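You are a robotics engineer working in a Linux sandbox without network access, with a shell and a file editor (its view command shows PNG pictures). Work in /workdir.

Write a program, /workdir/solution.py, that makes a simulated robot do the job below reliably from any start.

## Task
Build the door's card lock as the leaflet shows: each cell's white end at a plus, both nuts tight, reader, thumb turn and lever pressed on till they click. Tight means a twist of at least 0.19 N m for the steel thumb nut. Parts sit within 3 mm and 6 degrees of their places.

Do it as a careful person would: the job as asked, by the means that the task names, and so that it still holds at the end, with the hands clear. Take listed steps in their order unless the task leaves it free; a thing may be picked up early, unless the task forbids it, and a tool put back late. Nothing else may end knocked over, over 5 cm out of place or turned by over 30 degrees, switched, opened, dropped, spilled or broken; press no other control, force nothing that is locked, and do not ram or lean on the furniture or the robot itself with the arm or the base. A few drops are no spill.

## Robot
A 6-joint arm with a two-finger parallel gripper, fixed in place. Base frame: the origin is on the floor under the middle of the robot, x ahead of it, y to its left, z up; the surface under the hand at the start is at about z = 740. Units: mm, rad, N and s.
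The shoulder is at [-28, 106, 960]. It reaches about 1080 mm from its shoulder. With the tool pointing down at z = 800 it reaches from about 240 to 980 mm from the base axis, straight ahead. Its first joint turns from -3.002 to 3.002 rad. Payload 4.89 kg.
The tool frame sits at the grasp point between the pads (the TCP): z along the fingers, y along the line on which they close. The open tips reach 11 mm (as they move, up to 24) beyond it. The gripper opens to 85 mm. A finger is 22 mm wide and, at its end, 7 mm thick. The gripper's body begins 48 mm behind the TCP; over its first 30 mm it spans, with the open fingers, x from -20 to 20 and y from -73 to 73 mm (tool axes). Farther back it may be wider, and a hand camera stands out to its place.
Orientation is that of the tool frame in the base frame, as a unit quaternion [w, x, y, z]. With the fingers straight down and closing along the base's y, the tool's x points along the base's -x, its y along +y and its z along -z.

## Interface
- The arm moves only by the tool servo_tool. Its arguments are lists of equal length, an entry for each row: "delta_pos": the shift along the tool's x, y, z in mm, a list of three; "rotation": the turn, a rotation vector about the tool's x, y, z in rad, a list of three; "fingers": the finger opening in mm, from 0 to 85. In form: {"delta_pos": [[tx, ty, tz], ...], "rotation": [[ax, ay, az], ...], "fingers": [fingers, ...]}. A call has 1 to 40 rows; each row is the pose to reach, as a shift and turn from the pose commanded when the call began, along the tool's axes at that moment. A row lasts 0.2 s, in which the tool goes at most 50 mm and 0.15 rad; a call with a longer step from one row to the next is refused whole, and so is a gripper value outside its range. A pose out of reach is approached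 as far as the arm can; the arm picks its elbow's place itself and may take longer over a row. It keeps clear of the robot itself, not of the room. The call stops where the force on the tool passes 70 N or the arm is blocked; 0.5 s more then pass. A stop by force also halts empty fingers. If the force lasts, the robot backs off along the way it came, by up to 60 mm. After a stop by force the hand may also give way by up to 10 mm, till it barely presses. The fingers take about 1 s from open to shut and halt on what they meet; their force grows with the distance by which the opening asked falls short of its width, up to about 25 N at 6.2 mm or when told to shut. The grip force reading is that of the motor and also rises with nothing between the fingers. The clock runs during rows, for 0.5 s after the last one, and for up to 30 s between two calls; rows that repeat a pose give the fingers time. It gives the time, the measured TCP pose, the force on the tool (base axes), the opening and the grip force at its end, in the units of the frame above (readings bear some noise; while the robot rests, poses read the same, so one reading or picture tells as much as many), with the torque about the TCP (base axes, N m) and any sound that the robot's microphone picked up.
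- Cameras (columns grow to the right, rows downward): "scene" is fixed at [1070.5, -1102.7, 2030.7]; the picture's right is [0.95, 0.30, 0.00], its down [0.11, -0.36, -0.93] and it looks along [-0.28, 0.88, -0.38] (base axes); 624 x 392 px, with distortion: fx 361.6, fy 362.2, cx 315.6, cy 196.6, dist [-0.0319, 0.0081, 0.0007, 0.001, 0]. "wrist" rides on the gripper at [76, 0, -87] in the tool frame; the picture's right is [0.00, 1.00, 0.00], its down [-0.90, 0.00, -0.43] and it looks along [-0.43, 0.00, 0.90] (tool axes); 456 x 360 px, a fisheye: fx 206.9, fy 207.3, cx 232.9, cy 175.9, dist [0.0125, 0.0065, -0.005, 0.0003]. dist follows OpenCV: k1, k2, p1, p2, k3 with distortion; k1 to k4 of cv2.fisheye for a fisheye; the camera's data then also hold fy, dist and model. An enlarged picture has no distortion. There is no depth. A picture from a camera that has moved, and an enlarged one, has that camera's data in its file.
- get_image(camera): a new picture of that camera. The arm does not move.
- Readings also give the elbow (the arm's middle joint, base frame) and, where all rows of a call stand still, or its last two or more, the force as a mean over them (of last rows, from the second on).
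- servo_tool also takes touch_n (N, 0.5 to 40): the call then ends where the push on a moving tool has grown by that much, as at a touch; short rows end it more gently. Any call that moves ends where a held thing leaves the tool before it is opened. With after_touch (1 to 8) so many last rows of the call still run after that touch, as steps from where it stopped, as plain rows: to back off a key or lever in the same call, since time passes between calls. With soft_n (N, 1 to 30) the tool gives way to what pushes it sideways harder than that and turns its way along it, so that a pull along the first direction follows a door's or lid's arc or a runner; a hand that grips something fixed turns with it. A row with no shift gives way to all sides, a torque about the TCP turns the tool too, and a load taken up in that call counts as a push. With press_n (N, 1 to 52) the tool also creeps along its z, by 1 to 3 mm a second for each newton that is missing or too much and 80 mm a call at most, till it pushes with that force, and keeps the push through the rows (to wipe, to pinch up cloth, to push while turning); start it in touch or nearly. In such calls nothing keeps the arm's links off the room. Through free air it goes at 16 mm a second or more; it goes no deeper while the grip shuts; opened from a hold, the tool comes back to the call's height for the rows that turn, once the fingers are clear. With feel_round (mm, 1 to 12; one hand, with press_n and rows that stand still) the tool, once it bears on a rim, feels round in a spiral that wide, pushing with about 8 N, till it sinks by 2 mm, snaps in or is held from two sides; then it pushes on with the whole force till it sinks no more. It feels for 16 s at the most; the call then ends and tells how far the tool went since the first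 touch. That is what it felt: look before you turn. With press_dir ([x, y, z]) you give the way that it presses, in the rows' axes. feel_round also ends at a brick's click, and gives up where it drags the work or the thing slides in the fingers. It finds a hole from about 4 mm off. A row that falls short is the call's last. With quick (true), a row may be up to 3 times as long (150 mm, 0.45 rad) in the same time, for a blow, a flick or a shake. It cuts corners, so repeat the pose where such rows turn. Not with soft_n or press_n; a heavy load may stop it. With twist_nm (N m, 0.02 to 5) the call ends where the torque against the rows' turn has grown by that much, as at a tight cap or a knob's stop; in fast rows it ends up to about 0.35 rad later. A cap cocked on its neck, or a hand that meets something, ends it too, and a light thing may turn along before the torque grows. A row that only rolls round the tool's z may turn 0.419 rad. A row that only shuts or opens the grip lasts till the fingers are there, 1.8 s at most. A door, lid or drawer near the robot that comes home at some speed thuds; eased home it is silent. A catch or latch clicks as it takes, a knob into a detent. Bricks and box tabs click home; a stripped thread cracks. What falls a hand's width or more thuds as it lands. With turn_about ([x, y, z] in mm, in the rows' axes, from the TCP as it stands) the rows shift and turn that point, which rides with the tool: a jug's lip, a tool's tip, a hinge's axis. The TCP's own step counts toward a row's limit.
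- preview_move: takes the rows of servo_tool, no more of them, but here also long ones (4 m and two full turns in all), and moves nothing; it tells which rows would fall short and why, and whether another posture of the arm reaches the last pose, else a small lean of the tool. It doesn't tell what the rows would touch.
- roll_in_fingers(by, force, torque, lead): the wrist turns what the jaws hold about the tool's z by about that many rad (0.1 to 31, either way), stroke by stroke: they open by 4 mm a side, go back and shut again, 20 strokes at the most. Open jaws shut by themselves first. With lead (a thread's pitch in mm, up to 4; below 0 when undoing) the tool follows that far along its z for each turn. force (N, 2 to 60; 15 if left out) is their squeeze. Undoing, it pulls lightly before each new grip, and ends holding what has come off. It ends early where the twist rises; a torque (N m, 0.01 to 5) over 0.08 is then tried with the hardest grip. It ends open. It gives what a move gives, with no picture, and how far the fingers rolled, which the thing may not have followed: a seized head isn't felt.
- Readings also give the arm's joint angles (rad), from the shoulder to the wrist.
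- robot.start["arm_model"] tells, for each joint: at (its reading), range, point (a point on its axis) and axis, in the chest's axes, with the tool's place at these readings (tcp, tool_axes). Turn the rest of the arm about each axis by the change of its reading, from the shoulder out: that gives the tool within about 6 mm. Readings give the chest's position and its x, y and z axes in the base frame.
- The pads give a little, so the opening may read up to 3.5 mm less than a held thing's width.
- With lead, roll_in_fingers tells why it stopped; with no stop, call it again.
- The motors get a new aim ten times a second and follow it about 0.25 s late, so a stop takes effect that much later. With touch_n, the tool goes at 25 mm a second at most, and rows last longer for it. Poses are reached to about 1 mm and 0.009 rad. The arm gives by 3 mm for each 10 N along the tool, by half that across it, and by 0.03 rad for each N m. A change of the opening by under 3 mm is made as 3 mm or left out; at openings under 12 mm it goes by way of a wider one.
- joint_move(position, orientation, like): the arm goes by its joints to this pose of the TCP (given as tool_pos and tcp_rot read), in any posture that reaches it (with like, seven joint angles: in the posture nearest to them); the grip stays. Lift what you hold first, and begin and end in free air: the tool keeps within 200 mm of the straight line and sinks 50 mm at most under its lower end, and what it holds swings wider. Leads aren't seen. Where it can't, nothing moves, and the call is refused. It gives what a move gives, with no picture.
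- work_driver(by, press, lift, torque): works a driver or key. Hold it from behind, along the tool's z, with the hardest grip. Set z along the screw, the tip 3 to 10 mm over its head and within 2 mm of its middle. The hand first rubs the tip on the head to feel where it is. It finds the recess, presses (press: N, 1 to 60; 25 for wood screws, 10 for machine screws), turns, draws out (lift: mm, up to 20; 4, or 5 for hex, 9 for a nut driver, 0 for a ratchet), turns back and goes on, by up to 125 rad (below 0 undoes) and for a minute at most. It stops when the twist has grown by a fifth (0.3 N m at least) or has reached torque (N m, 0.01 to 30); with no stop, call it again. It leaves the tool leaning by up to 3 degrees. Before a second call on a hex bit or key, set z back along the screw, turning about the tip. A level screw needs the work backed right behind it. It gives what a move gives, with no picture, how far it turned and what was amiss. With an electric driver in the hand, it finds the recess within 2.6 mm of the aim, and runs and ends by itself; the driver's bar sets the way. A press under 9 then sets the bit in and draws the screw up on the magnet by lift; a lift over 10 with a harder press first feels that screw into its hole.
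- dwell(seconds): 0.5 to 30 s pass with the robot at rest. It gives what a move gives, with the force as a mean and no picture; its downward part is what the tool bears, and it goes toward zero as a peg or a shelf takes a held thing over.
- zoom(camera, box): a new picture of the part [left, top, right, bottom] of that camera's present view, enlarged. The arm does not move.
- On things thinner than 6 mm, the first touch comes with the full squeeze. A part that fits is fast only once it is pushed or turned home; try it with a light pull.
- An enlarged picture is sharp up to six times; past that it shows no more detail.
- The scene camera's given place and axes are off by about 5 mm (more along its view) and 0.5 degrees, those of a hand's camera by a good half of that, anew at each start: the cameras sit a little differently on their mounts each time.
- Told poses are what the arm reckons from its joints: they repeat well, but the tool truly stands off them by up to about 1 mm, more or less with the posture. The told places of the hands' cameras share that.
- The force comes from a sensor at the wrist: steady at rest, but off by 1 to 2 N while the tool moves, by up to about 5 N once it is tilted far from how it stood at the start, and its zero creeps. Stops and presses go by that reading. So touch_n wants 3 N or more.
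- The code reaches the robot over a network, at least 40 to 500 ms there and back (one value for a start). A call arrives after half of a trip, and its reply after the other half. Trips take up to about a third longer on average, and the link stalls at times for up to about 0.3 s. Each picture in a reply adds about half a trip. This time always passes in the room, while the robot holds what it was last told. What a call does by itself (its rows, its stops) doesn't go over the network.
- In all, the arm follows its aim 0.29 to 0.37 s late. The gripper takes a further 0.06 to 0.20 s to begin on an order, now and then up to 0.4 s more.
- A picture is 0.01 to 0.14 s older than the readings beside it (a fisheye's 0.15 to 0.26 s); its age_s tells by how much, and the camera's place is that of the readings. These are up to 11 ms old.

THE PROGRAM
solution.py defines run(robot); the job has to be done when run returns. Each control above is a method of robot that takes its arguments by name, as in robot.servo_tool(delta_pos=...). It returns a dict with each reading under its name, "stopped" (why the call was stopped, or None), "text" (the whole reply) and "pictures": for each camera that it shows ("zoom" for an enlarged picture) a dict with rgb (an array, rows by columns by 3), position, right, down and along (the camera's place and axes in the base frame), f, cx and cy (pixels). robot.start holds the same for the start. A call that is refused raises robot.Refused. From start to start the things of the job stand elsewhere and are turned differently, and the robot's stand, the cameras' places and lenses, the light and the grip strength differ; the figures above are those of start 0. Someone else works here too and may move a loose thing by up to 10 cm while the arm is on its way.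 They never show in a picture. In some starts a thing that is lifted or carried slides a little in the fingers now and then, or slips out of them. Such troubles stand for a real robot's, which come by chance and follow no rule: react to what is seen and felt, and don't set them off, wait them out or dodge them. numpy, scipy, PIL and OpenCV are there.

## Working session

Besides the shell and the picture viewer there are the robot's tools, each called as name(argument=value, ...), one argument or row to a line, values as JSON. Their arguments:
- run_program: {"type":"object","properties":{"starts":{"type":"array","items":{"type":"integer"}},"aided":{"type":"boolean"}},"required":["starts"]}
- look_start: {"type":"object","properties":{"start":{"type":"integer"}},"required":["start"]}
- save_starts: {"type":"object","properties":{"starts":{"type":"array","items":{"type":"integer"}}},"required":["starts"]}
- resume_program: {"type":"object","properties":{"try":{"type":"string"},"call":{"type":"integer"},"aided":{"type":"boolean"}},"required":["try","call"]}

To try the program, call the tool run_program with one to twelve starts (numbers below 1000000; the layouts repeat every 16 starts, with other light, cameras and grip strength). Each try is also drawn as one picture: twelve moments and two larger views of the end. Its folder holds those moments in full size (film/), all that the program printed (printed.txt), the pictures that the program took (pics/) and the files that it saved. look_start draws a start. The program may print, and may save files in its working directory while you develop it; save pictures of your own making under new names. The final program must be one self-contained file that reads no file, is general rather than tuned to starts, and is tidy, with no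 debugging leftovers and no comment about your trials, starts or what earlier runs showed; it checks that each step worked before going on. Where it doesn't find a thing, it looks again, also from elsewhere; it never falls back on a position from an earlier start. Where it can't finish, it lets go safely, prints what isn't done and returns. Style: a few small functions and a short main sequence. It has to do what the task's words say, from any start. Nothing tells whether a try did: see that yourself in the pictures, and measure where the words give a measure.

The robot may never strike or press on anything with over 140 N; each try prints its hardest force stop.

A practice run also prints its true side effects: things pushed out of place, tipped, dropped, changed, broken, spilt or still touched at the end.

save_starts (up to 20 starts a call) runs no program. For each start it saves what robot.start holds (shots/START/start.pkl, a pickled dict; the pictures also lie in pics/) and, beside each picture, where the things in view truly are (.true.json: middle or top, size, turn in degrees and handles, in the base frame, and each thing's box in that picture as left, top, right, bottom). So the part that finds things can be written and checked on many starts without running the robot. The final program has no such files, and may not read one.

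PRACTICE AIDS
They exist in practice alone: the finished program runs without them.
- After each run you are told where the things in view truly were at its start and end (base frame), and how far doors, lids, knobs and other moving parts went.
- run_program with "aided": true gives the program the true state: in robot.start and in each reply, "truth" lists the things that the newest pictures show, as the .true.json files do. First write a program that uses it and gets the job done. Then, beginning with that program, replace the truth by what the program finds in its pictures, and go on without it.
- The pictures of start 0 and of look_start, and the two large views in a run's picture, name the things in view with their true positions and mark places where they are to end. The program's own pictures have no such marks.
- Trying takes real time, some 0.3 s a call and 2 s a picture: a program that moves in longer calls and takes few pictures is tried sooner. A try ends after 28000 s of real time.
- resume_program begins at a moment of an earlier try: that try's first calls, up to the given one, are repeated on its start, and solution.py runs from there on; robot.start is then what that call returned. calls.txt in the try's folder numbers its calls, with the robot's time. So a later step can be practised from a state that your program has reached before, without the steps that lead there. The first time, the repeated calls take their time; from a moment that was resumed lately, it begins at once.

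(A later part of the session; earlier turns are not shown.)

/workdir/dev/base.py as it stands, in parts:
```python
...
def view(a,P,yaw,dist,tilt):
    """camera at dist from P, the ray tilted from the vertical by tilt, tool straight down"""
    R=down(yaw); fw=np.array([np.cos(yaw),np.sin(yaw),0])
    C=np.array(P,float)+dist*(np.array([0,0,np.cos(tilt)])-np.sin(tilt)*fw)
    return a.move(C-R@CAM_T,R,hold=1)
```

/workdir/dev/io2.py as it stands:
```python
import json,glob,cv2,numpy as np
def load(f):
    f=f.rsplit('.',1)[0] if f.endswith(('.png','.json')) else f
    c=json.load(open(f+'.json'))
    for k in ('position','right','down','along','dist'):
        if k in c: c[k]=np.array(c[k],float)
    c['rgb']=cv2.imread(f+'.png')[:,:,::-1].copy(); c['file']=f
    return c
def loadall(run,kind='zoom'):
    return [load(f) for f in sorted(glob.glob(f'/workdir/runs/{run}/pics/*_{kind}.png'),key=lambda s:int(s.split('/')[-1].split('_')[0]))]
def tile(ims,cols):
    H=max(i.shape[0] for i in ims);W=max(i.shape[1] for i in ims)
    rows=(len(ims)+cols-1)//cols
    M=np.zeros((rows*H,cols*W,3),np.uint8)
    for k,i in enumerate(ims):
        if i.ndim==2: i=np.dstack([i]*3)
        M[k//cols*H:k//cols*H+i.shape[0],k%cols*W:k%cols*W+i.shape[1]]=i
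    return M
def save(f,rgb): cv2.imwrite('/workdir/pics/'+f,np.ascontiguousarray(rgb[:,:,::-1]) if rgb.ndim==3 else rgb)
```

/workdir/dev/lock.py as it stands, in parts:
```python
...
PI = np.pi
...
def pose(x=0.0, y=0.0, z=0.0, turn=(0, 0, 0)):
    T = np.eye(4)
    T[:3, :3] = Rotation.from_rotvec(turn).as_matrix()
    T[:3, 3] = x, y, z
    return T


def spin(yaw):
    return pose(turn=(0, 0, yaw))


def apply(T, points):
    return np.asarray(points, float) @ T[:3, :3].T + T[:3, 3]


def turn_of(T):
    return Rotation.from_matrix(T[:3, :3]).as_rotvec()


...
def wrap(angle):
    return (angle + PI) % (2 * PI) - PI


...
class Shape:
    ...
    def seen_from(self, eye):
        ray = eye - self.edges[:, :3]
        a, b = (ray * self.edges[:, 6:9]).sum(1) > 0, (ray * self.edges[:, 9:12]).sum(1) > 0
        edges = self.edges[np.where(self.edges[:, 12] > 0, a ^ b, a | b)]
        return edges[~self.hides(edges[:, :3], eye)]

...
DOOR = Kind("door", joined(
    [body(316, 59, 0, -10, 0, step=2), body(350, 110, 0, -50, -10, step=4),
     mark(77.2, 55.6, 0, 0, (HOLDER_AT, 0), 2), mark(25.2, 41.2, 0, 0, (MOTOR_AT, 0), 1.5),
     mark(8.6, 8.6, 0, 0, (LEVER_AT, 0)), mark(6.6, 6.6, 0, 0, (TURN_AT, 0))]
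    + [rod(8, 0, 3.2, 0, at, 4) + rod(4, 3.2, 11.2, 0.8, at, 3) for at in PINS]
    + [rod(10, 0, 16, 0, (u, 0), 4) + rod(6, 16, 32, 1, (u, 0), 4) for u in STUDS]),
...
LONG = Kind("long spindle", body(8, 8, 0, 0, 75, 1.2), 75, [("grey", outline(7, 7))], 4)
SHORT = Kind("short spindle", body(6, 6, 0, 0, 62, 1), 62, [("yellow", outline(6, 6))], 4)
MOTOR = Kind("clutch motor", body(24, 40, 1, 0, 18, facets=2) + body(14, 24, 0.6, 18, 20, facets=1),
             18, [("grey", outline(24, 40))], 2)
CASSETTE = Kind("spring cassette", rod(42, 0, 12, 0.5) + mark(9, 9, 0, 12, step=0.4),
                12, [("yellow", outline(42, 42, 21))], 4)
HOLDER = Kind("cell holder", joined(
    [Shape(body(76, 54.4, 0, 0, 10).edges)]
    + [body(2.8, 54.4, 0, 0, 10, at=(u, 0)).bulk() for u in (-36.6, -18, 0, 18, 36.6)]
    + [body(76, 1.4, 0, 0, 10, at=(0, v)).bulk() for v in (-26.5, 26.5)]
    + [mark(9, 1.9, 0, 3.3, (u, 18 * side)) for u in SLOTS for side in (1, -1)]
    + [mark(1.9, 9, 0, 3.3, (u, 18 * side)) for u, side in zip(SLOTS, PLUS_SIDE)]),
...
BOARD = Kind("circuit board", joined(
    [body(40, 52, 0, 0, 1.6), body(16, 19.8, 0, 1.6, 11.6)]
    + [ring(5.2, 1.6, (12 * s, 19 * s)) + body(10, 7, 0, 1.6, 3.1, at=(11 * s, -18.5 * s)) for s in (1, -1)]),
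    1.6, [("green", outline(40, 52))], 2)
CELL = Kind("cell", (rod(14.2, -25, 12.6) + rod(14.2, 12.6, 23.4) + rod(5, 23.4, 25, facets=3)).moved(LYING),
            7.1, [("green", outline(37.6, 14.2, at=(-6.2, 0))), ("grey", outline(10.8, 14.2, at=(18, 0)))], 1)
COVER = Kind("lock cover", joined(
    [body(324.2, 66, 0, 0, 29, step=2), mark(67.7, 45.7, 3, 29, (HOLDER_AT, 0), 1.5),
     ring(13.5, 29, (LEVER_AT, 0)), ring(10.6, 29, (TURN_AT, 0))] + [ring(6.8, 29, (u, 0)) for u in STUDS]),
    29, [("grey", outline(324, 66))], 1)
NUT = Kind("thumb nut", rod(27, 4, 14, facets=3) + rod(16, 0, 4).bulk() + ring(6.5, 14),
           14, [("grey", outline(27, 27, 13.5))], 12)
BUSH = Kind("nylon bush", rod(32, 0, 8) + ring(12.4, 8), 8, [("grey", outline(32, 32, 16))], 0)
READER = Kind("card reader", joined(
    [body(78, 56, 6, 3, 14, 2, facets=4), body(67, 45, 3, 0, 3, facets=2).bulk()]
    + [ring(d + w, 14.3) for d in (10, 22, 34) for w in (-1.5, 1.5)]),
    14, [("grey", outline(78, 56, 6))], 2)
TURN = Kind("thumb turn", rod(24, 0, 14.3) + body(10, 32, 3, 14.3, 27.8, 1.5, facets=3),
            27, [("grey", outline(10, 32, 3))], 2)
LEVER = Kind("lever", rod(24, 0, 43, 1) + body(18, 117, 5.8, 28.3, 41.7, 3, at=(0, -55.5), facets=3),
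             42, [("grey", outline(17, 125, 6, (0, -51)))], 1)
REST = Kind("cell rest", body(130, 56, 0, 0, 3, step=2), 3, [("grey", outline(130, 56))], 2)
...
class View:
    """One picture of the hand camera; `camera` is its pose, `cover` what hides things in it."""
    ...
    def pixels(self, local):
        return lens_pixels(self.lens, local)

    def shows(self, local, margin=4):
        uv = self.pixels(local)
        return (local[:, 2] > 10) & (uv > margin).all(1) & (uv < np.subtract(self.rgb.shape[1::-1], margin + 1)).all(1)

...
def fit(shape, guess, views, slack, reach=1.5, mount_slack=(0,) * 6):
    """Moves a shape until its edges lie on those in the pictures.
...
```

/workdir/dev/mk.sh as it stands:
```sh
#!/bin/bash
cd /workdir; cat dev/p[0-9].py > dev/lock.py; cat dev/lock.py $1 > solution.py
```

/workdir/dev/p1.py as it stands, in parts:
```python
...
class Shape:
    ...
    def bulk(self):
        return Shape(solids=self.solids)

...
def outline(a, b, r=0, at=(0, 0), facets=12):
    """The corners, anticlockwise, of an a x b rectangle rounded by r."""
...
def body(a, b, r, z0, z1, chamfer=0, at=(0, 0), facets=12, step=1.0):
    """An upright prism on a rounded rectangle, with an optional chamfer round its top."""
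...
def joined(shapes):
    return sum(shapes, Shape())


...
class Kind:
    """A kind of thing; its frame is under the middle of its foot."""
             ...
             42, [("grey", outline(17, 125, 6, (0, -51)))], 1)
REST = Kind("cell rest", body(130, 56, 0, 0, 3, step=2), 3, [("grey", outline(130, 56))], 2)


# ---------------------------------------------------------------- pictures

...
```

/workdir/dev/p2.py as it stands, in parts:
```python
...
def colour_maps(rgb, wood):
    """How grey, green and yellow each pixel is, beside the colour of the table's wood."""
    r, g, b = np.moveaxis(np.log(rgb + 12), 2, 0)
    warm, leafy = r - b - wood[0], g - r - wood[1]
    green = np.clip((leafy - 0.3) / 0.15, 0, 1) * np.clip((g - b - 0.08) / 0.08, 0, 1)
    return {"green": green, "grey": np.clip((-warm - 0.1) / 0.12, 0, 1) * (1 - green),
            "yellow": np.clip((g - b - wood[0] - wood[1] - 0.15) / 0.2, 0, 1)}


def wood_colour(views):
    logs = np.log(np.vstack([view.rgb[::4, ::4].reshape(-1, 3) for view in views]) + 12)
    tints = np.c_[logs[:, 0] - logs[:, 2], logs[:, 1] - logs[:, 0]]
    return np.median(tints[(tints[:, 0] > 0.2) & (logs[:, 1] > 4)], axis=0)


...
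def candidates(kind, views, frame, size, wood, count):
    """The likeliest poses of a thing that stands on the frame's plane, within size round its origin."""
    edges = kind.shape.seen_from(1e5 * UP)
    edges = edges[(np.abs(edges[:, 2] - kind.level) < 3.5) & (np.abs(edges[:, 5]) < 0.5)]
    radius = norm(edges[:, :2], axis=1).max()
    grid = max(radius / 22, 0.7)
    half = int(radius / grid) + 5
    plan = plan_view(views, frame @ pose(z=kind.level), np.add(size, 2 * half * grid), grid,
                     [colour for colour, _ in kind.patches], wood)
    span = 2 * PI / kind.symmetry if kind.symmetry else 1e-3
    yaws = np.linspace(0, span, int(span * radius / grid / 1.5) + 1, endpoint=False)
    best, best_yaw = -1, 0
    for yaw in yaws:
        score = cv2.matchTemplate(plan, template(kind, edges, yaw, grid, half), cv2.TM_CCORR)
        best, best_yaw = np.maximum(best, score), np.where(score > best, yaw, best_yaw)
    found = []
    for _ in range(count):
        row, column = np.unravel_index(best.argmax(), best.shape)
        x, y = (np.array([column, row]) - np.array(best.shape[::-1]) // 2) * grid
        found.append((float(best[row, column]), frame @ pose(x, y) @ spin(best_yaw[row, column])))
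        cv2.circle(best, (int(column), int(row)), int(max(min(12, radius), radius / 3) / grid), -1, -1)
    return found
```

View /workdir/pics/m.png

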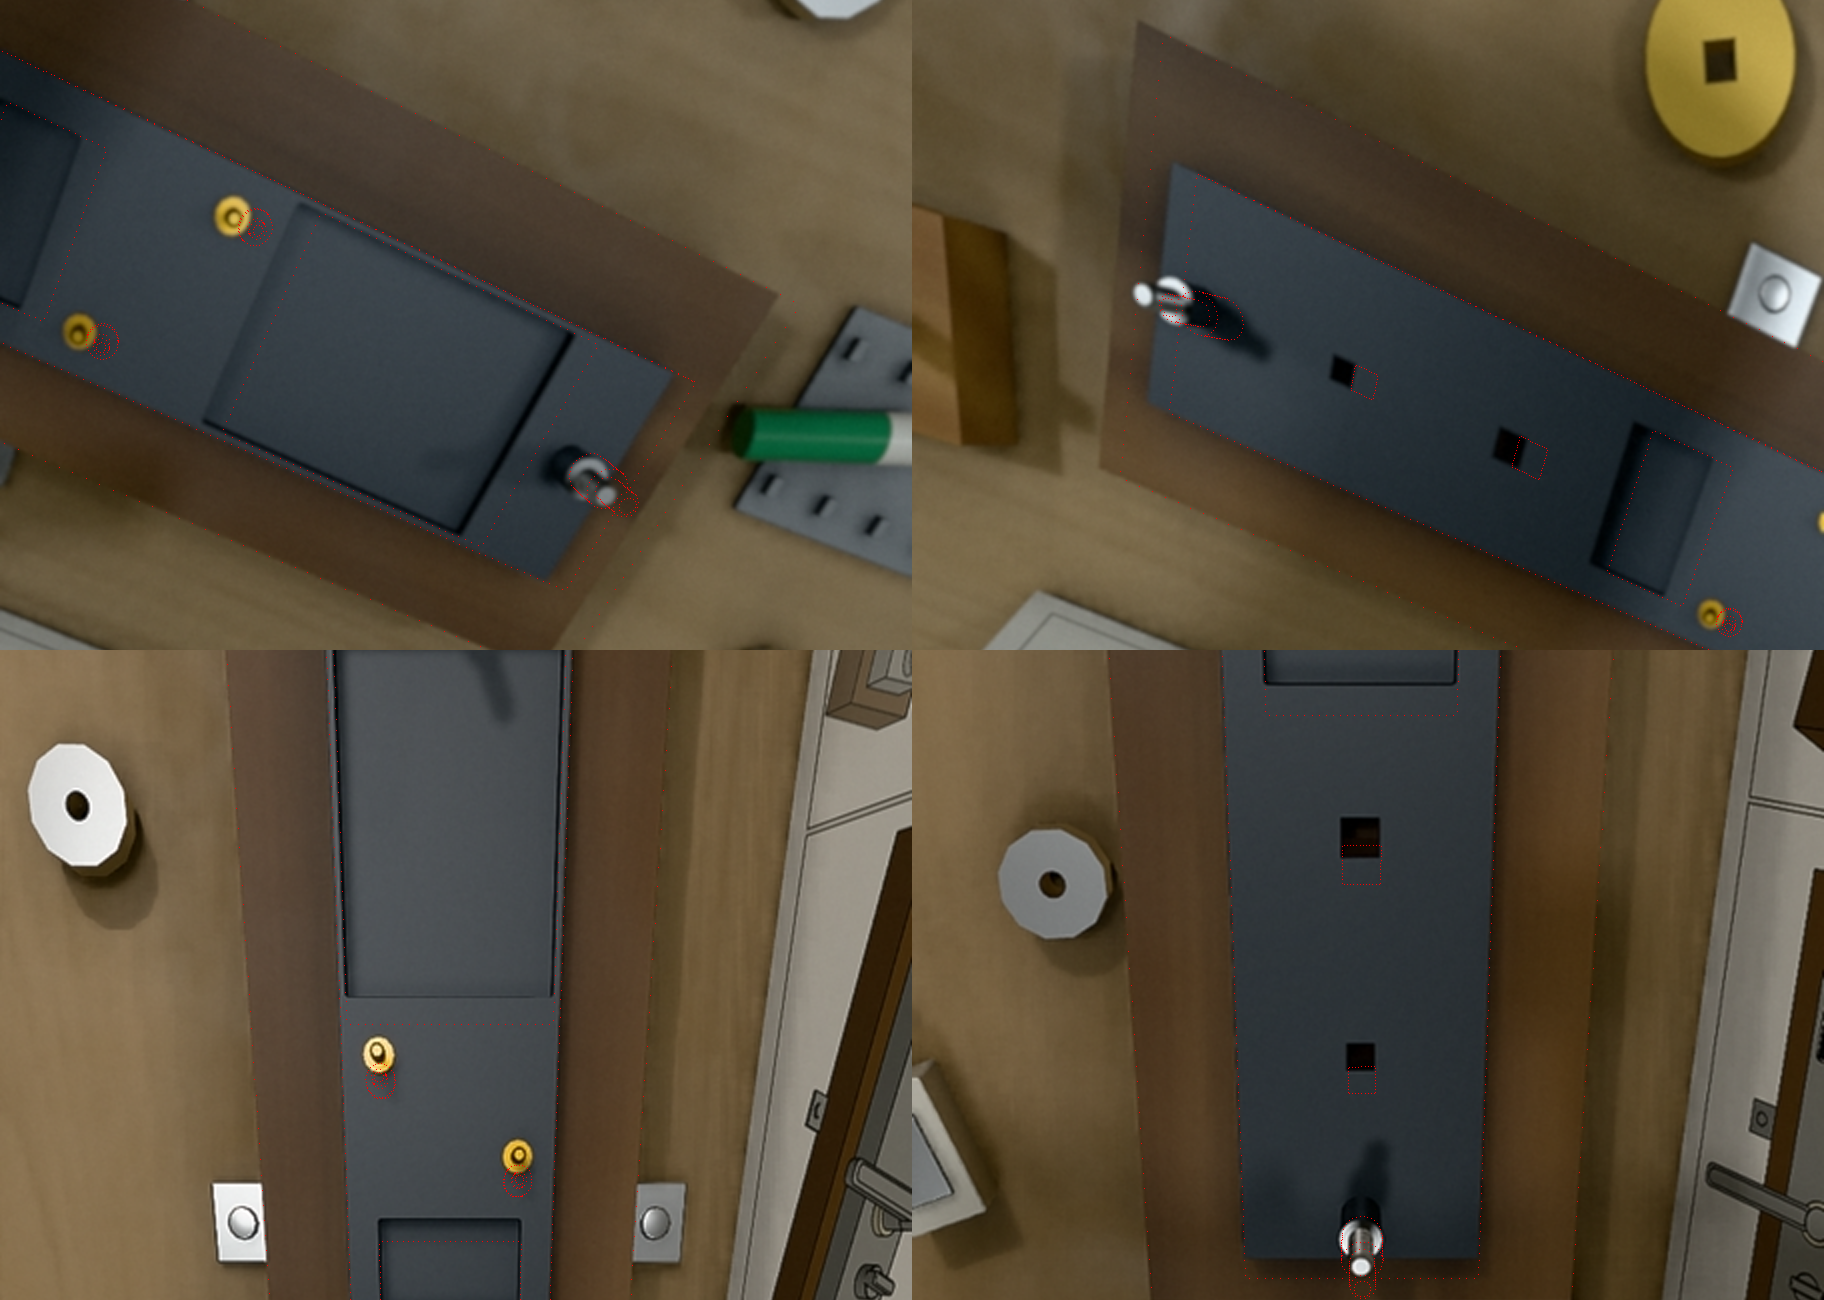

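```bash
cd /workdir && cat >> dev/io2.py <<'EOF'
def draw(view,shape,T,k=2,im=None,col=(255,0,0)):
    from lock import inv,apply
    if im is None: im=cv2.resize(view.rgb.astype(np.uint8),None,fx=k,fy=k,interpolation=cv2.INTER_CUBIC)
    to=inv(view.camera)@T
    e=shape.seen_from(inv(to)[:3,3]); uv=view.pixels(apply(to,e[:,:3]))
    for x,y in (uv+.5)*k-.5:
        if 0<=x<im.shape[1]-1 and 0<=y<im.shape[0]-1: im[int(round(y)),int(round(x))]=col
    return im
EOF
cat > dev/t6.py <<'EOF'
import sys,time; sys.path.insert(0,'/workdir/dev')
from lock import *; from io2 import *
import pickle,json,glob
np.set_printoptions(precision=2,suppress=True,linewidth=200)
for s in range(9):
    run=f'012_start{s}' if s else '011_start0'; d=pickle.load(open(f'runs/{run}/data.pkl','rb'))
    P=loadall(run); V=[View(p) for p in P[-14:-8]]; t=time.time()
    door,sup,m=fit(DOOR.shape,d['door']@pose(3,2,0),V,(6,6,6,.004,.004,.02),12,(3,3,3,.008,.008,.008))
    t=time.time()-t
    S=[View(p,m) for p in P[-8:]]
    tr=[x for x in d['truth'].values() if x['name']=='lock cover'][0]
    g=pose(*tr['centre'][:2],740)@spin(np.radians(tr['yaw']))
    c,cs,_=max((fit(COVER.shape,g@spin(a),S,(3,3,5,.003,.003,.02),6) for a in (0,PI)),key=lambda f:f[1])
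    print(s,round(sup,2),door[:3,3],1000*turn_of(door@spin(-turn_of(door)[2]))[:2],m[:3,3],1000*turn_of(m),round(t,1),'cover',round(cs,2),c[:3,3]-g[:3,3],'door-table',round(door[2,3]-c[2,3],1))
EOF
python dev/t6.py
```

```text
0 0.95 [640.34 581.73 794.16] [ 2.03 -0.53] [ 0.81  1.14 -1.03] [ 6.55 -3.35 -2.5 ] 1.6 cover 0.95 [ 0.41 -2.07  3.62] door-table 50.5
1 0.9 [864.68  11.8  787.73] [ 1.01 -2.96] [-1.41  4.45 -0.24] [-1.64  1.6   4.22] 1.2 cover 0.78 [-0.21  1.95 -4.08] door-table 51.8
2 0.94 [677.31 478.28 791.11] [ 0.22 -0.73] [ 1.21  3.6  -2.33] [-2.71  1.02 -0.8 ] 1.3 cover 0.99 [2.03 0.85 0.94] door-table 50.2
3 0.92 [676.04 474.56 787.95] [-2.33 -1.79] [-0.3   3.92  3.23] [ 0.81 -2.21  1.38] 1.3 cover 0.84 [ 0.31 -3.26  0.61] door-table 47.3
4 0.9 [674.25 546.87 791.84] [-0.61 -0.05] [1.72 2.01 3.02] [-1.73  3.08  1.53] 1.2 cover 0.83 [-1.15 -1.71  2.33] door-table 49.5
5 0.95 [673.54 547.51 800.6 ] [-2.11  3.08] [-0.54  5.45 -4.93] [-0.79  7.82 -3.96] 1.4 cover 0.91 [-1.58 -0.34 10.61] door-table 50.0
6 0.91 [ 373.17 -568.98  786.99] [ 1.8  -1.13] [-0.69 -1.51 -0.89] [-3.68  1.66 -2.87] 1.3 cover 1.0 [ 1.98  0.81 -4.05] door-table 51.0
7 0.92 [714.19 -91.49 785.6 ] [-1.13 -0.84] [-1.36 -0.12  3.63] [2.33 1.49 7.45] 1.4 cover 0.95 [-0.28 -2.04 -4.74] door-table 50.3
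8 0.94 [603.38 477.37 785.75] [ 0.15 -1.46] [ 1.89 -0.75 -1.17] [-3.1  -6.34  6.55] 1.5 cover 0.66 [-0.47  0.9  -4.7 ] door-table 50.5
```

```bash
cd /workdir && cat > dev/t7.py <<'EOF'
import sys,time; sys.path.insert(0,'/workdir/dev')
from lock import *; from io2 import *
import pickle,json,glob
np.set_printoptions(precision=2,suppress=True,linewidth=200)
def setup(s):
    run=f'012_start{s}' if s else '011_start0'; d=pickle.load(open(f'runs/{run}/data.pkl','rb'))
    P=loadall(run); V=[View(p) for p in P[-14:-8]]
    g=d['door'].copy(); g[2,3]=790
    door,sup,m=fit(DOOR.shape,g,V,(6,6,.01,.001,.001,.02),14,(3,3,5,.004,.004,.004))
    return door,[View(p,m) for p in P[-8:]],d,sup
if __name__=='__main__':
  ims=[]
  for s in range(9):
    door,S,d,sup=setup(s)
    out=[]
    for t in d['truth'].values():
        if t['name'] in('leaflet','cell rest','spindle block'):
            out.append((t['name'],apply(inv(door),t['centre']).round().tolist()[:2],round(np.degrees(wrap(np.radians(t['yaw'])-turn_of(door)[2])))))
    print(s,round(sup,2),sorted(out))
    if s in (0,3,4,8):
        pts=np.stack([*np.meshgrid(np.arange(-650,650,1.5),np.arange(330,-420,-1.5))],2); sh=pts.shape[:2]
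        pts=apply(door,np.c_[pts.reshape(-1,2),np.full(sh[0]*sh[1],-45)]); tot=0;W=1e-6
        for v in S:
            l=apply(inv(v.camera),pts); ok=v.shows(l).reshape(sh); uv=np.clip(v.pixels(l),-9,999).reshape(*sh,2).astype(np.float32)
            w=cv2.distanceTransform(ok.astype(np.uint8),cv2.DIST_L1,3)[...,None].astype(float)**4
            tot=tot+w*cv2.remap(v.rgb,uv,None,cv2.INTER_LINEAR); W=W+w
        ims.append((tot/W).astype(np.uint8))
  save('m.png',tile(ims,2))
EOF
python dev/t7.py
```

```text
0 0.95 []
1 0.9 []
2 0.94 []
3 0.92 [('cell rest', [-283.0, 11.0], 0), ('leaflet', [-2.0, 210.0], 0)]
4 0.91 [('cell rest', [-283.0, -35.0], 3), ('leaflet', [0.0, 211.0], 0), ('spindle block', [292.0, 6.0], 7)]
5 0.95 [('cell rest', [-279.0, 11.0], 0), ('leaflet', [6.0, 191.0], -2)]
6 0.91 [('spindle block', [304.0, -20.0], 13)]
7 0.92 []
8 0.94 [('cell rest', [-265.0, 6.0], 3), ('leaflet', [75.0, 200.0], -5), ('spindle block', [293.0, -46.0], 15)]
```

View /workdir/pics/m.png

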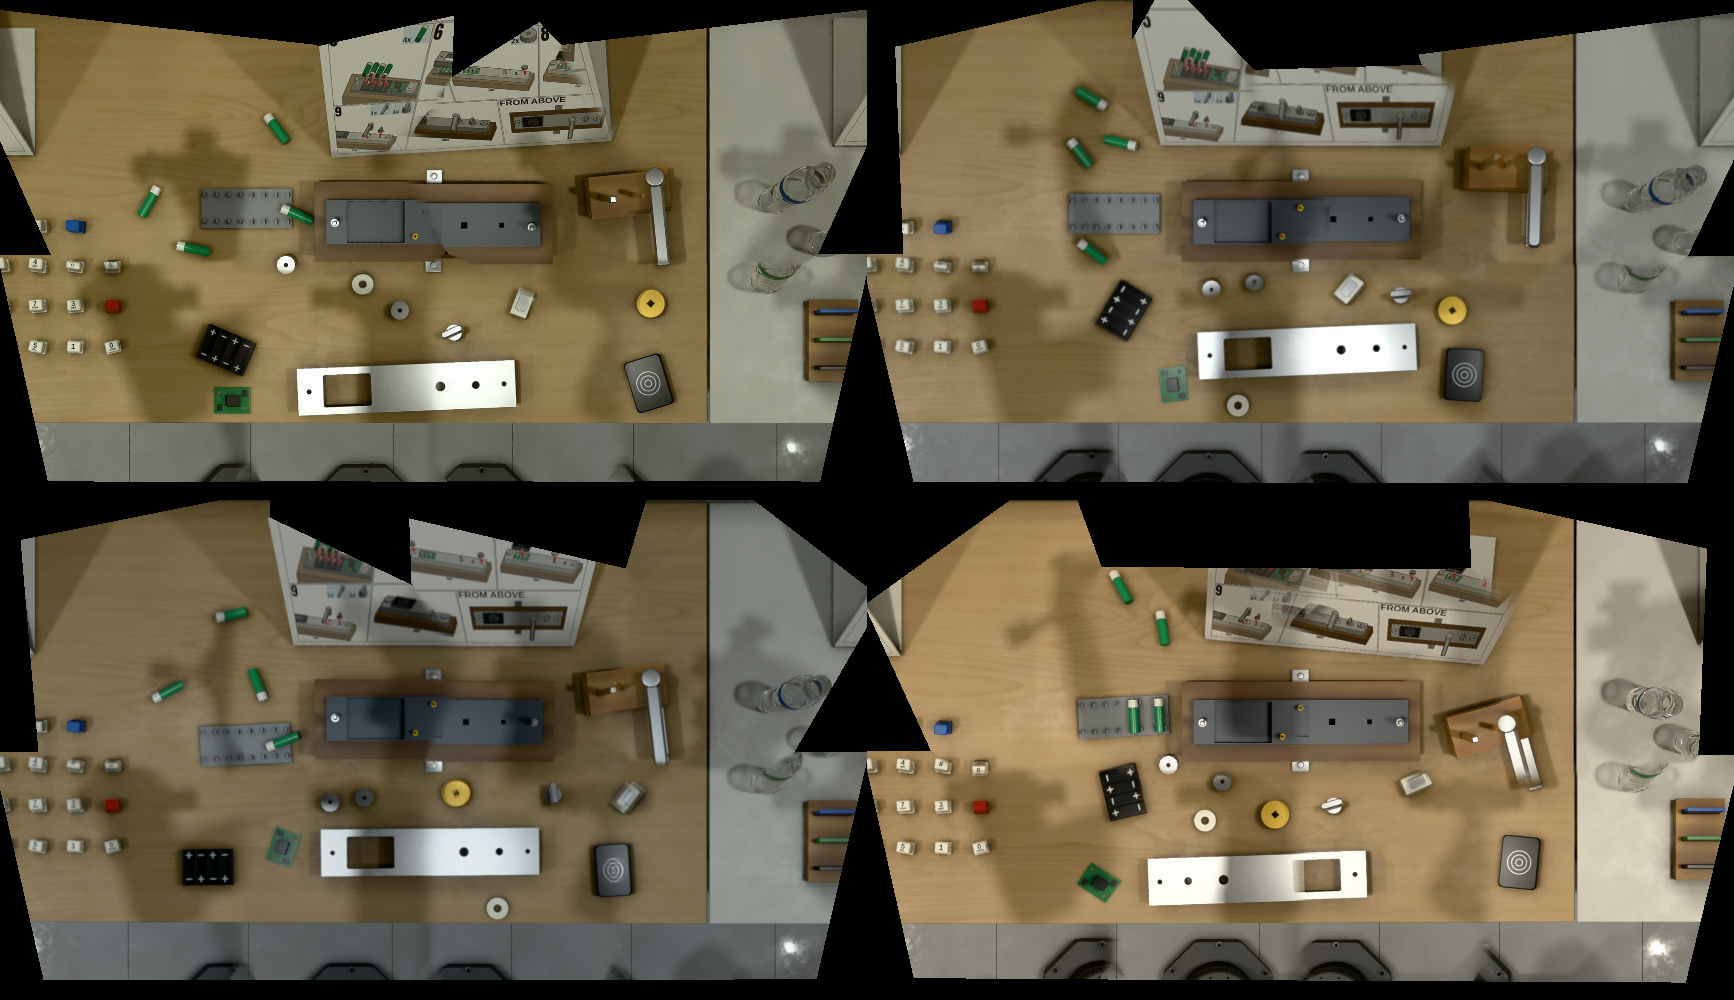

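```bash
cd /workdir
cat > dev/t8.py <<'EOF'
import sys,time; sys.path.insert(0,'/workdir/dev')
from t7 import *
KINDS=[COVER,HOLDER,READER,BOARD,CASSETTE,MOTOR,BUSH,NUT,TURN,CELL,LEVER,REST]
NAMES={'thumb nut':'steel thumb nut','cell':'green cell','lever':'lever handle'}
def truths(s,d):
    T=list(d['truth'].values())
    for f in glob.glob(f'shots/{s}/pics/*.true.json'): T+=json.load(open(f))['things']
    return T
if __name__=='__main__':
 for s in map(int,sys.argv[1:]):
    door,S,d,sup=setup(s); wood=wood_colour(S); T=truths(s,d); print('start',s,wood)
    for kind in KINDS:
        t=time.time(); z=-20 if kind is LEVER else -50
        C=candidates(kind,S,door@pose(-30,-30,z),(1000,600),wood,9 if kind in(CELL,NUT) else 5); t1=time.time()-t
        tr=[np.array(x['centre']) for x in T if x['name']==NAMES.get(kind.name,kind.name)]
        out=[]
        for sc,g in C:
            vs=sorted(S,key=lambda v:-(lambda l:l[2]/norm(l))(apply(inv(v.camera),g[:3,3]))+0*0 if False else norm(v.pixels(apply(inv(v.camera),[g[:3,3]]))[0]-228))[:2 if kind in (COVER,LEVER,REST) else 1]
            P,su,_=fit(kind.shape,g,vs,(3,3,1,.003,.003,.1),3)
            c=apply(P,[0,-51 if kind is LEVER else 0,0])
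            ok=any(norm(c[:2]-x[:2])<12 for x in tr)
            out.append(f"{'*' if ok else ''}{sc:.2f}/{su:.2f}")
        print(f'  {kind.name:16s}{t1:4.1f} {time.time()-t-t1:4.1f} ',' '.join(out))
EOF
python dev/t8.py 0 4
```

```text
start 0 [ 0.57 -0.15]
  lock cover       2.7  0.4  0.74/0.27 *0.65/0.58 0.49/0.28 0.46/0.22 0.46/0.30
  cell holder      8.2  0.4  0.80/0.51 *0.79/0.96 0.66/0.36 0.60/0.37 0.58/0.39
  card reader      8.5  0.5  *0.79/0.67 0.54/0.41 0.51/0.25 0.48/0.21 0.44/0.23
  circuit board   13.5  0.3  *0.77/0.99 *0.34/0.39 0.31/0.34 0.31/0.43 0.27/0.31
  spring cassette 14.3  0.2  *0.66/0.95 0.34/0.25 *0.29/0.25 0.27/0.31 0.25/0.34
  clutch motor    24.9  0.1  *0.83/0.80 0.49/0.39 0.45/0.50 0.45/0.37 0.44/0.45
  nylon bush       7.9  0.2  *0.88/0.89 0.55/0.38 0.51/0.46 0.44/0.43 0.43/0.39
  thumb nut       13.1  0.3  *0.91/0.84 *0.90/0.83 0.52/0.56 0.51/0.62 0.48/0.72 0.48/0.57 0.39/0.73 0.38/0.40 0.38/0.34
  thumb turn      48.7  0.2  *0.59/0.74 0.54/0.44 0.54/0.47 0.52/0.28 0.51/0.50
  cell            54.8  0.4  *0.85/0.93 *0.83/0.69 *0.82/0.95 *0.65/0.84 0.57/0.78 0.55/0.69 0.54/0.54 0.53/0.61 0.53/0.43
  lever            3.2  0.7  0.77/0.68 0.67/0.43 0.59/0.39 0.54/0.21 0.54/0.42
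  cell rest        4.1  0.3  0.86/0.66 0.57/0.48 0.57/0.45 0.55/0.37 0.49/0.63
start 4 [ 0.43 -0.13]
  lock cover       2.6  0.4  *0.72/0.43 0.69/0.49 0.50/0.20 0.48/0.44 0.46/0.24
  cell holder      7.6  0.4  *0.90/0.69 0.84/0.48 0.61/0.21 0.59/0.28 0.57/0.33
  card reader      7.7  0.5  *0.85/0.80 0.62/0.39 0.47/0.25 0.44/0.27 0.43/0.19
  circuit board   12.7  0.2  *0.58/0.96 0.27/0.37 *0.25/0.30 0.25/0.48 0.25/0.22
  spring cassette 14.0  0.3  *0.75/0.96 0.36/0.34 0.29/0.31 *0.27/0.24 0.27/0.29
  clutch motor    26.3  0.2  *0.79/0.71 0.60/0.57 0.52/0.49 0.51/0.46 0.51/0.53
  nylon bush       7.1  0.2  *0.77/0.94 0.56/0.52 0.54/0.54 0.46/0.30 0.43/0.39
  thumb nut       12.8  0.3  *0.88/0.87 *0.80/0.88 0.67/0.74 0.55/0.39 0.52/0.51 0.51/0.58 0.42/0.28 0.41/0.48 0.39/0.64
  thumb turn      52.7  0.2  *0.56/0.66 0.53/0.35 0.52/0.50 0.51/0.37 0.50/0.44
  cell            61.4  0.4  *0.83/0.71 *0.82/0.61 *0.77/0.59 *0.66/0.72 *0.60/0.70 *0.56/0.58 0.55/0.55 0.54/0.51 0.51/0.52
  lever            3.5  0.7  *0.80/0.55 *0.72/0.61 0.63/0.34 0.55/0.27 0.54/0.36
  cell rest        4.9  0.3  *0.70/0.62 0.56/0.38 0.54/0.33 0.52/0.47 0.52/0.31
```

```bash
cd /workdir && cat > dev/t9.py <<'EOF'
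import sys; sys.path.insert(0,'/workdir/dev')
from lock import *; from io2 import *
P=loadall('006_start7'); ims=[]
for p in P:
    v=View(p)
    for name,c in (('block',[690,-380,770]),('rest',[724,205,745])):
        l=apply(inv(v.camera),[c]); 
        if v.shows(l,60)[0]: print(p['file'][-8:],name,round(p['f']),l.round(),v.pixels(l).round()); ims.append(p['rgb'][::-1,::-1])
save('m.png',tile(ims[:8],4))
EOF
python dev/t9.py
```

```text
048_zoom block 436 [[ 53. -73. 230.]] [[329. 353.]]
050_zoom block 623 [[ 52.   0. 285.]] [[343. 277.]]
053_zoom block 733 [[ -21. -110.  215.]] [[152. 236.]]
055_zoom block 1015 [[-23. -29. 259.]] [[143. 183.]]
058_zoom rest 396 [[ 22. -94. 175.]] [[275. 261.]]
060_zoom rest 636 [[ 21.  -9. 233.]] [[285. 211.]]
```

View /workdir/pics/m.png

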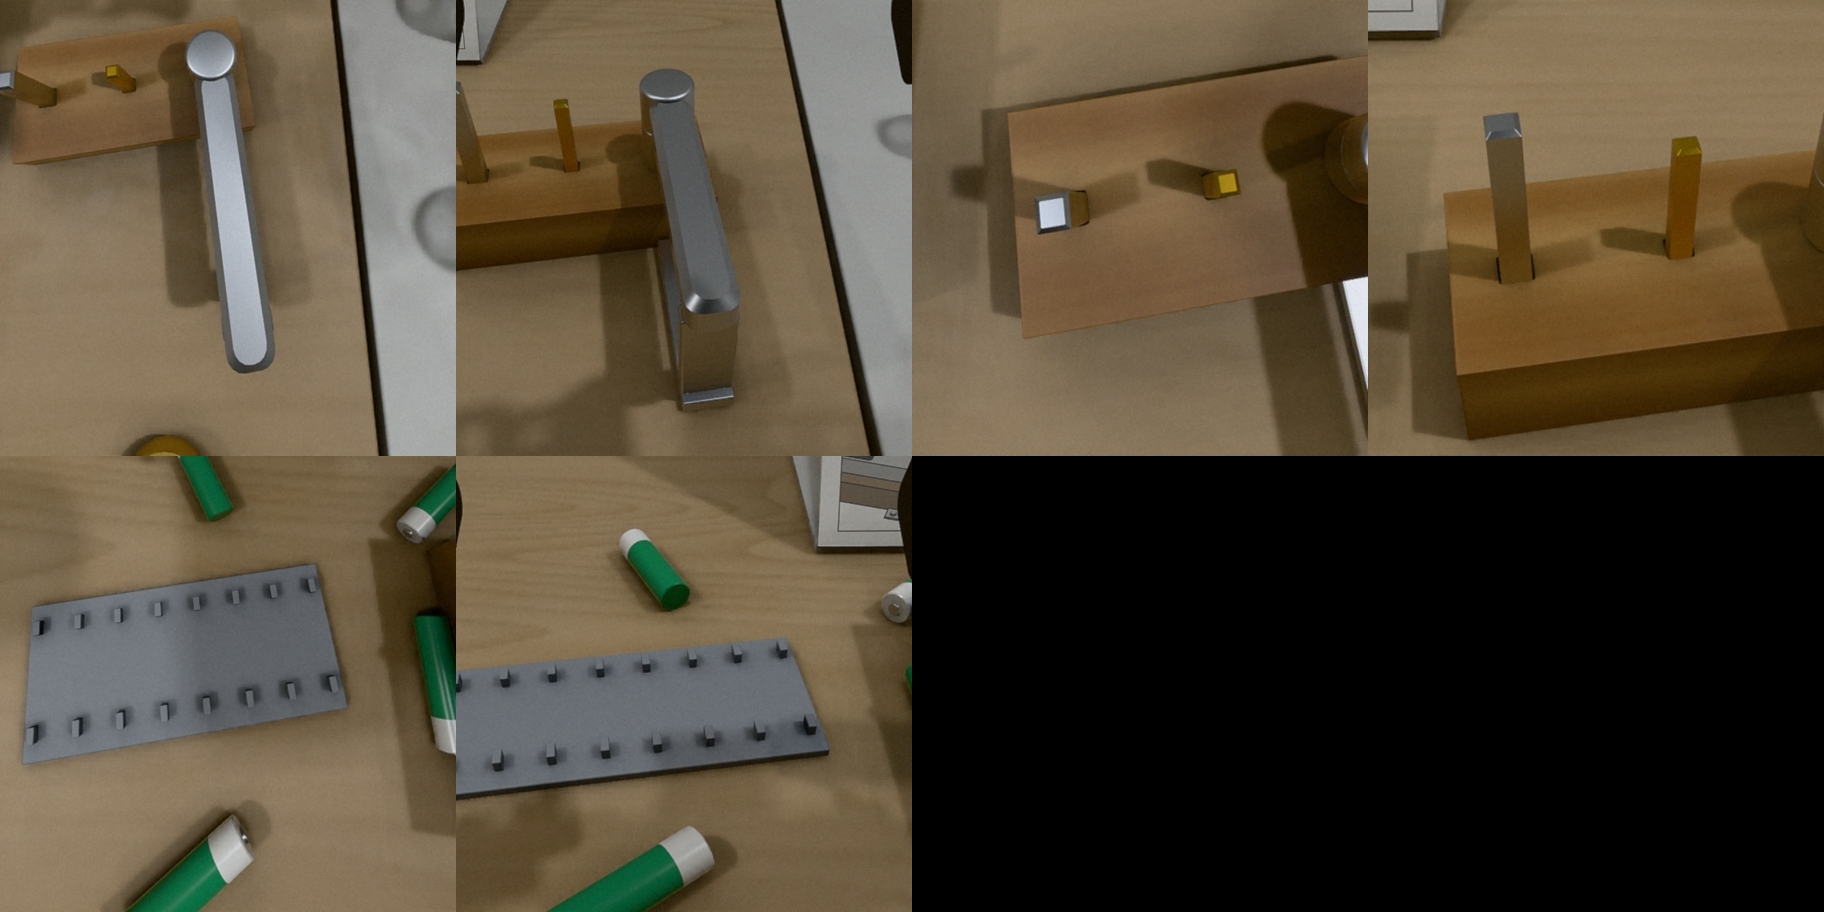

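```bash
cd /workdir && python - <<'EOF'
s=open('dev/p1.py').read()
a=s.index('REST = Kind'); b=s.index('# ---------------------------------------------------------------- pictures')
s=s[:a]+'''REST = Kind("cell rest", joined([body(136, 60, 0, 0, 3, step=2)] + [
    body(3, 8, 0, 3, 9, at=at).bulk() for at in product(range(-63, 64, 18), (-20, 20))]),
    3, [("grey", outline(136, 60))], 2)
RACK = Kind("spindle block", body(124, 60, 0, 0, 30, step=2) + body(16, 84, 0, 0, 55, at=(44, -70)).bulk(),
            30, [("brown", outline(90, 60, at=(-17, 0))), ("grey", outline(14, 110, at=(44, -50)))], 1)
LEAFLET = Kind("leaflet", body(420, 324, 0, -4, 0, step=6), 0, [("grey", outline(420, 324))], 2)


'''+s[b:]
open('dev/p1.py','w').write(s)
s=open('dev/p2.py').read()
s=s.replace('''"yellow": np.clip((g - b - wood[0] - wood[1] - 0.15) / 0.2, 0, 1)}''','''"yellow": np.clip((g - b - wood[0] - wood[1] - 0.15) / 0.2, 0, 1), "brown": np.clip(-leafy / 0.12, 0, 1)}''')
s=s.replace("grid = max(radius / 22, 0.7)","grid = np.clip(radius / 9, 1, 6)")
open('dev/p2.py','w').write(s)
s=open('dev/t8.py').read()
s=s.replace("LEVER,REST]","LEVER,REST,RACK]").replace("(3,3,1,.003,.003,.1),3)","(4,4,1,.003,.003,.1),np.clip(norm(kind.shape.edges[:,:2],axis=1).max()/6,2,8))").replace("(COVER,LEVER,REST)","(COVER,LEVER,REST,RACK)").replace("[0,-51 if kind is LEVER else 0,0]","[0,-51 if kind is LEVER else -41 if kind is RACK else 0,0]")
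s=s.replace("            vs=sorted","            if (abs(apply(inv(door),g[:3,3]))[:2]<(175,55)).all(): continue\n            vs=sorted")
open('dev/t8.py','w').write(s)
EOF
dev/mk.sh /dev/null; python dev/t8.py 4 8
```

```text
start 4 [ 0.43 -0.13]
  lock cover       4.2  0.4  *0.82/0.88 0.50/0.42 0.50/0.37
  cell holder      0.9  0.4  *0.81/0.69 0.76/0.48 0.59/0.31 0.57/0.21
  card reader      0.8  0.4  *0.70/0.80 0.55/0.40 0.51/0.17
  circuit board    1.6  0.4  *0.45/0.96 *0.27/0.27 0.26/0.34 0.25/0.28 0.24/0.31
  spring cassette  1.8  0.3  *0.84/0.94 0.39/0.25 0.35/0.37 *0.33/0.18 *0.32/0.24
  clutch motor     2.7  0.2  *0.86/0.71 0.54/0.39 0.51/0.24 0.51/0.50 0.51/0.46
  nylon bush       1.1  0.2  *0.87/0.94 0.62/0.52 0.60/0.55 0.50/0.43 0.49/0.37
  thumb nut        2.2  0.3  *0.89/0.87 *0.84/0.86 0.69/0.72 0.56/0.42 0.55/0.49 0.50/0.49 0.47/0.34 0.47/0.46 0.45/0.38
  thumb turn       5.0  0.2  *0.65/0.66 0.64/0.37 0.62/0.47 0.61/0.35 0.60/0.39
  cell             4.5  0.5  *0.78/0.71 *0.72/0.60 *0.72/0.64 *0.58/0.71 0.57/0.63 *0.57/0.69 0.55/0.52 0.55/0.60 0.54/0.57
  lever            2.7  1.1  *0.76/0.54 *0.76/0.63 0.63/0.35 0.61/0.35 0.59/0.38
  cell rest        0.9  0.4  *0.71/0.92 0.68/0.39 0.62/0.45
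  spindle block    1.9  0.4  *0.53/0.50 *0.43/0.48 0.42/0.36 0.38/0.61 0.37/0.32
start 8 [ 0.52 -0.18]
  lock cover       4.2  0.3  *0.80/0.91 0.51/0.19
  cell holder      0.8  0.5  0.76/0.49 0.75/0.33 *0.74/0.89 0.61/0.35 0.60/0.21
  card reader      0.8  0.5  *0.67/1.00 0.57/0.17 0.52/0.49 0.49/0.22
  circuit board    1.5  0.4  *0.59/0.99 0.42/0.41 *0.33/0.33 *0.32/0.38 0.27/0.24
  spring cassette  1.8  0.3  *0.79/0.91 0.50/0.40 *0.45/0.47 0.36/0.30 0.36/0.45
  clutch motor     2.8  0.2  *0.85/0.73 0.49/0.32 0.49/0.31 0.48/0.59 0.48/0.36
  nylon bush       1.1  0.2  *0.91/1.00 0.59/0.31 0.55/0.47 0.46/0.39 0.45/0.29
  thumb nut        2.4  0.3  *0.90/0.83 *0.87/0.86 0.57/0.55 0.50/0.56 0.49/0.47 0.48/0.53 0.47/0.38 0.47/0.47 0.46/0.33
  thumb turn       4.9  0.2  0.67/0.33 0.64/0.40 0.63/0.40 *0.62/0.72 0.59/0.41
  cell             4.5  0.5  *0.75/0.90 *0.71/0.98 *0.63/0.86 *0.58/0.80 0.53/0.46 0.52/0.33 0.51/0.57 0.51/0.43 0.51/0.42
  lever            2.5  1.0  *0.71/0.54 *0.69/0.65 0.58/0.49 0.57/0.30 0.54/0.44
  cell rest        0.9  0.2  *0.70/0.84 0.66/0.50
  spindle block    1.8  0.4  *0.45/0.51 0.40/0.39 0.38/0.24 0.37/0.20 0.37/0.46
```

```bash
cd /workdir && cat > dev/t9.py <<'EOF'
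import sys; sys.path.insert(0,'/workdir/dev')
from lock import *; from io2 import *
np.set_printoptions(precision=2,suppress=True,linewidth=200)
P={p['file'][-8:-5]:p for p in loadall('006_start7')}
M=pose(-1.31,1.03,-.06,(.0005,.0032,.0035))
V=[View(P[k],M) for k in ('048','050','053','055')]
g=pose(661,-387,739.2)@spin(np.radians(-81))@pose(0,41,0)
R,s,_=fit(RACK.shape,g,V,(3,3,1,.003,.003,.05),4); print(s,(inv(g)@R)[:3,3])
L,s,_=fit(LEVER.shape,R@pose(44,0,30),V,(3,3,2,.02,.02,.05),4); print(s,(inv(R)@L)[:3,3],np.degrees(turn_of(inv(R)@L)))
ims=[draw(v,LEVER.shape,L,2,draw(v,RACK.shape,R,2),(0,255,0))[::-1,::-1] for v in V[:2]]
for k,x in ((LONG,-45),(SHORT,-2)):
    T,s,_=fit(k.shape,R@pose(x,0,6),V[2:],(2,2,1,.02,.02,.05),2); print(k.name,s,(inv(R)@T)[:3,3],np.degrees(turn_of(inv(R)@T)))
save('m.png',tile(ims,2))
EOF
python dev/t9.py
```

```text
0.9010894 [ 1.68 -1.51 -0.07]
0.7282513 [44.23 -0.01 30.03] [ 0.19 -0.42 -0.11]
long spindle 0.719185 [-44.9    0.69   6.04] [ 0.5  -0.13 -0.28]
short spindle 0.6003398 [-1.77 -0.26  6.07] [-0.17 -0.24 -2.  ]
```

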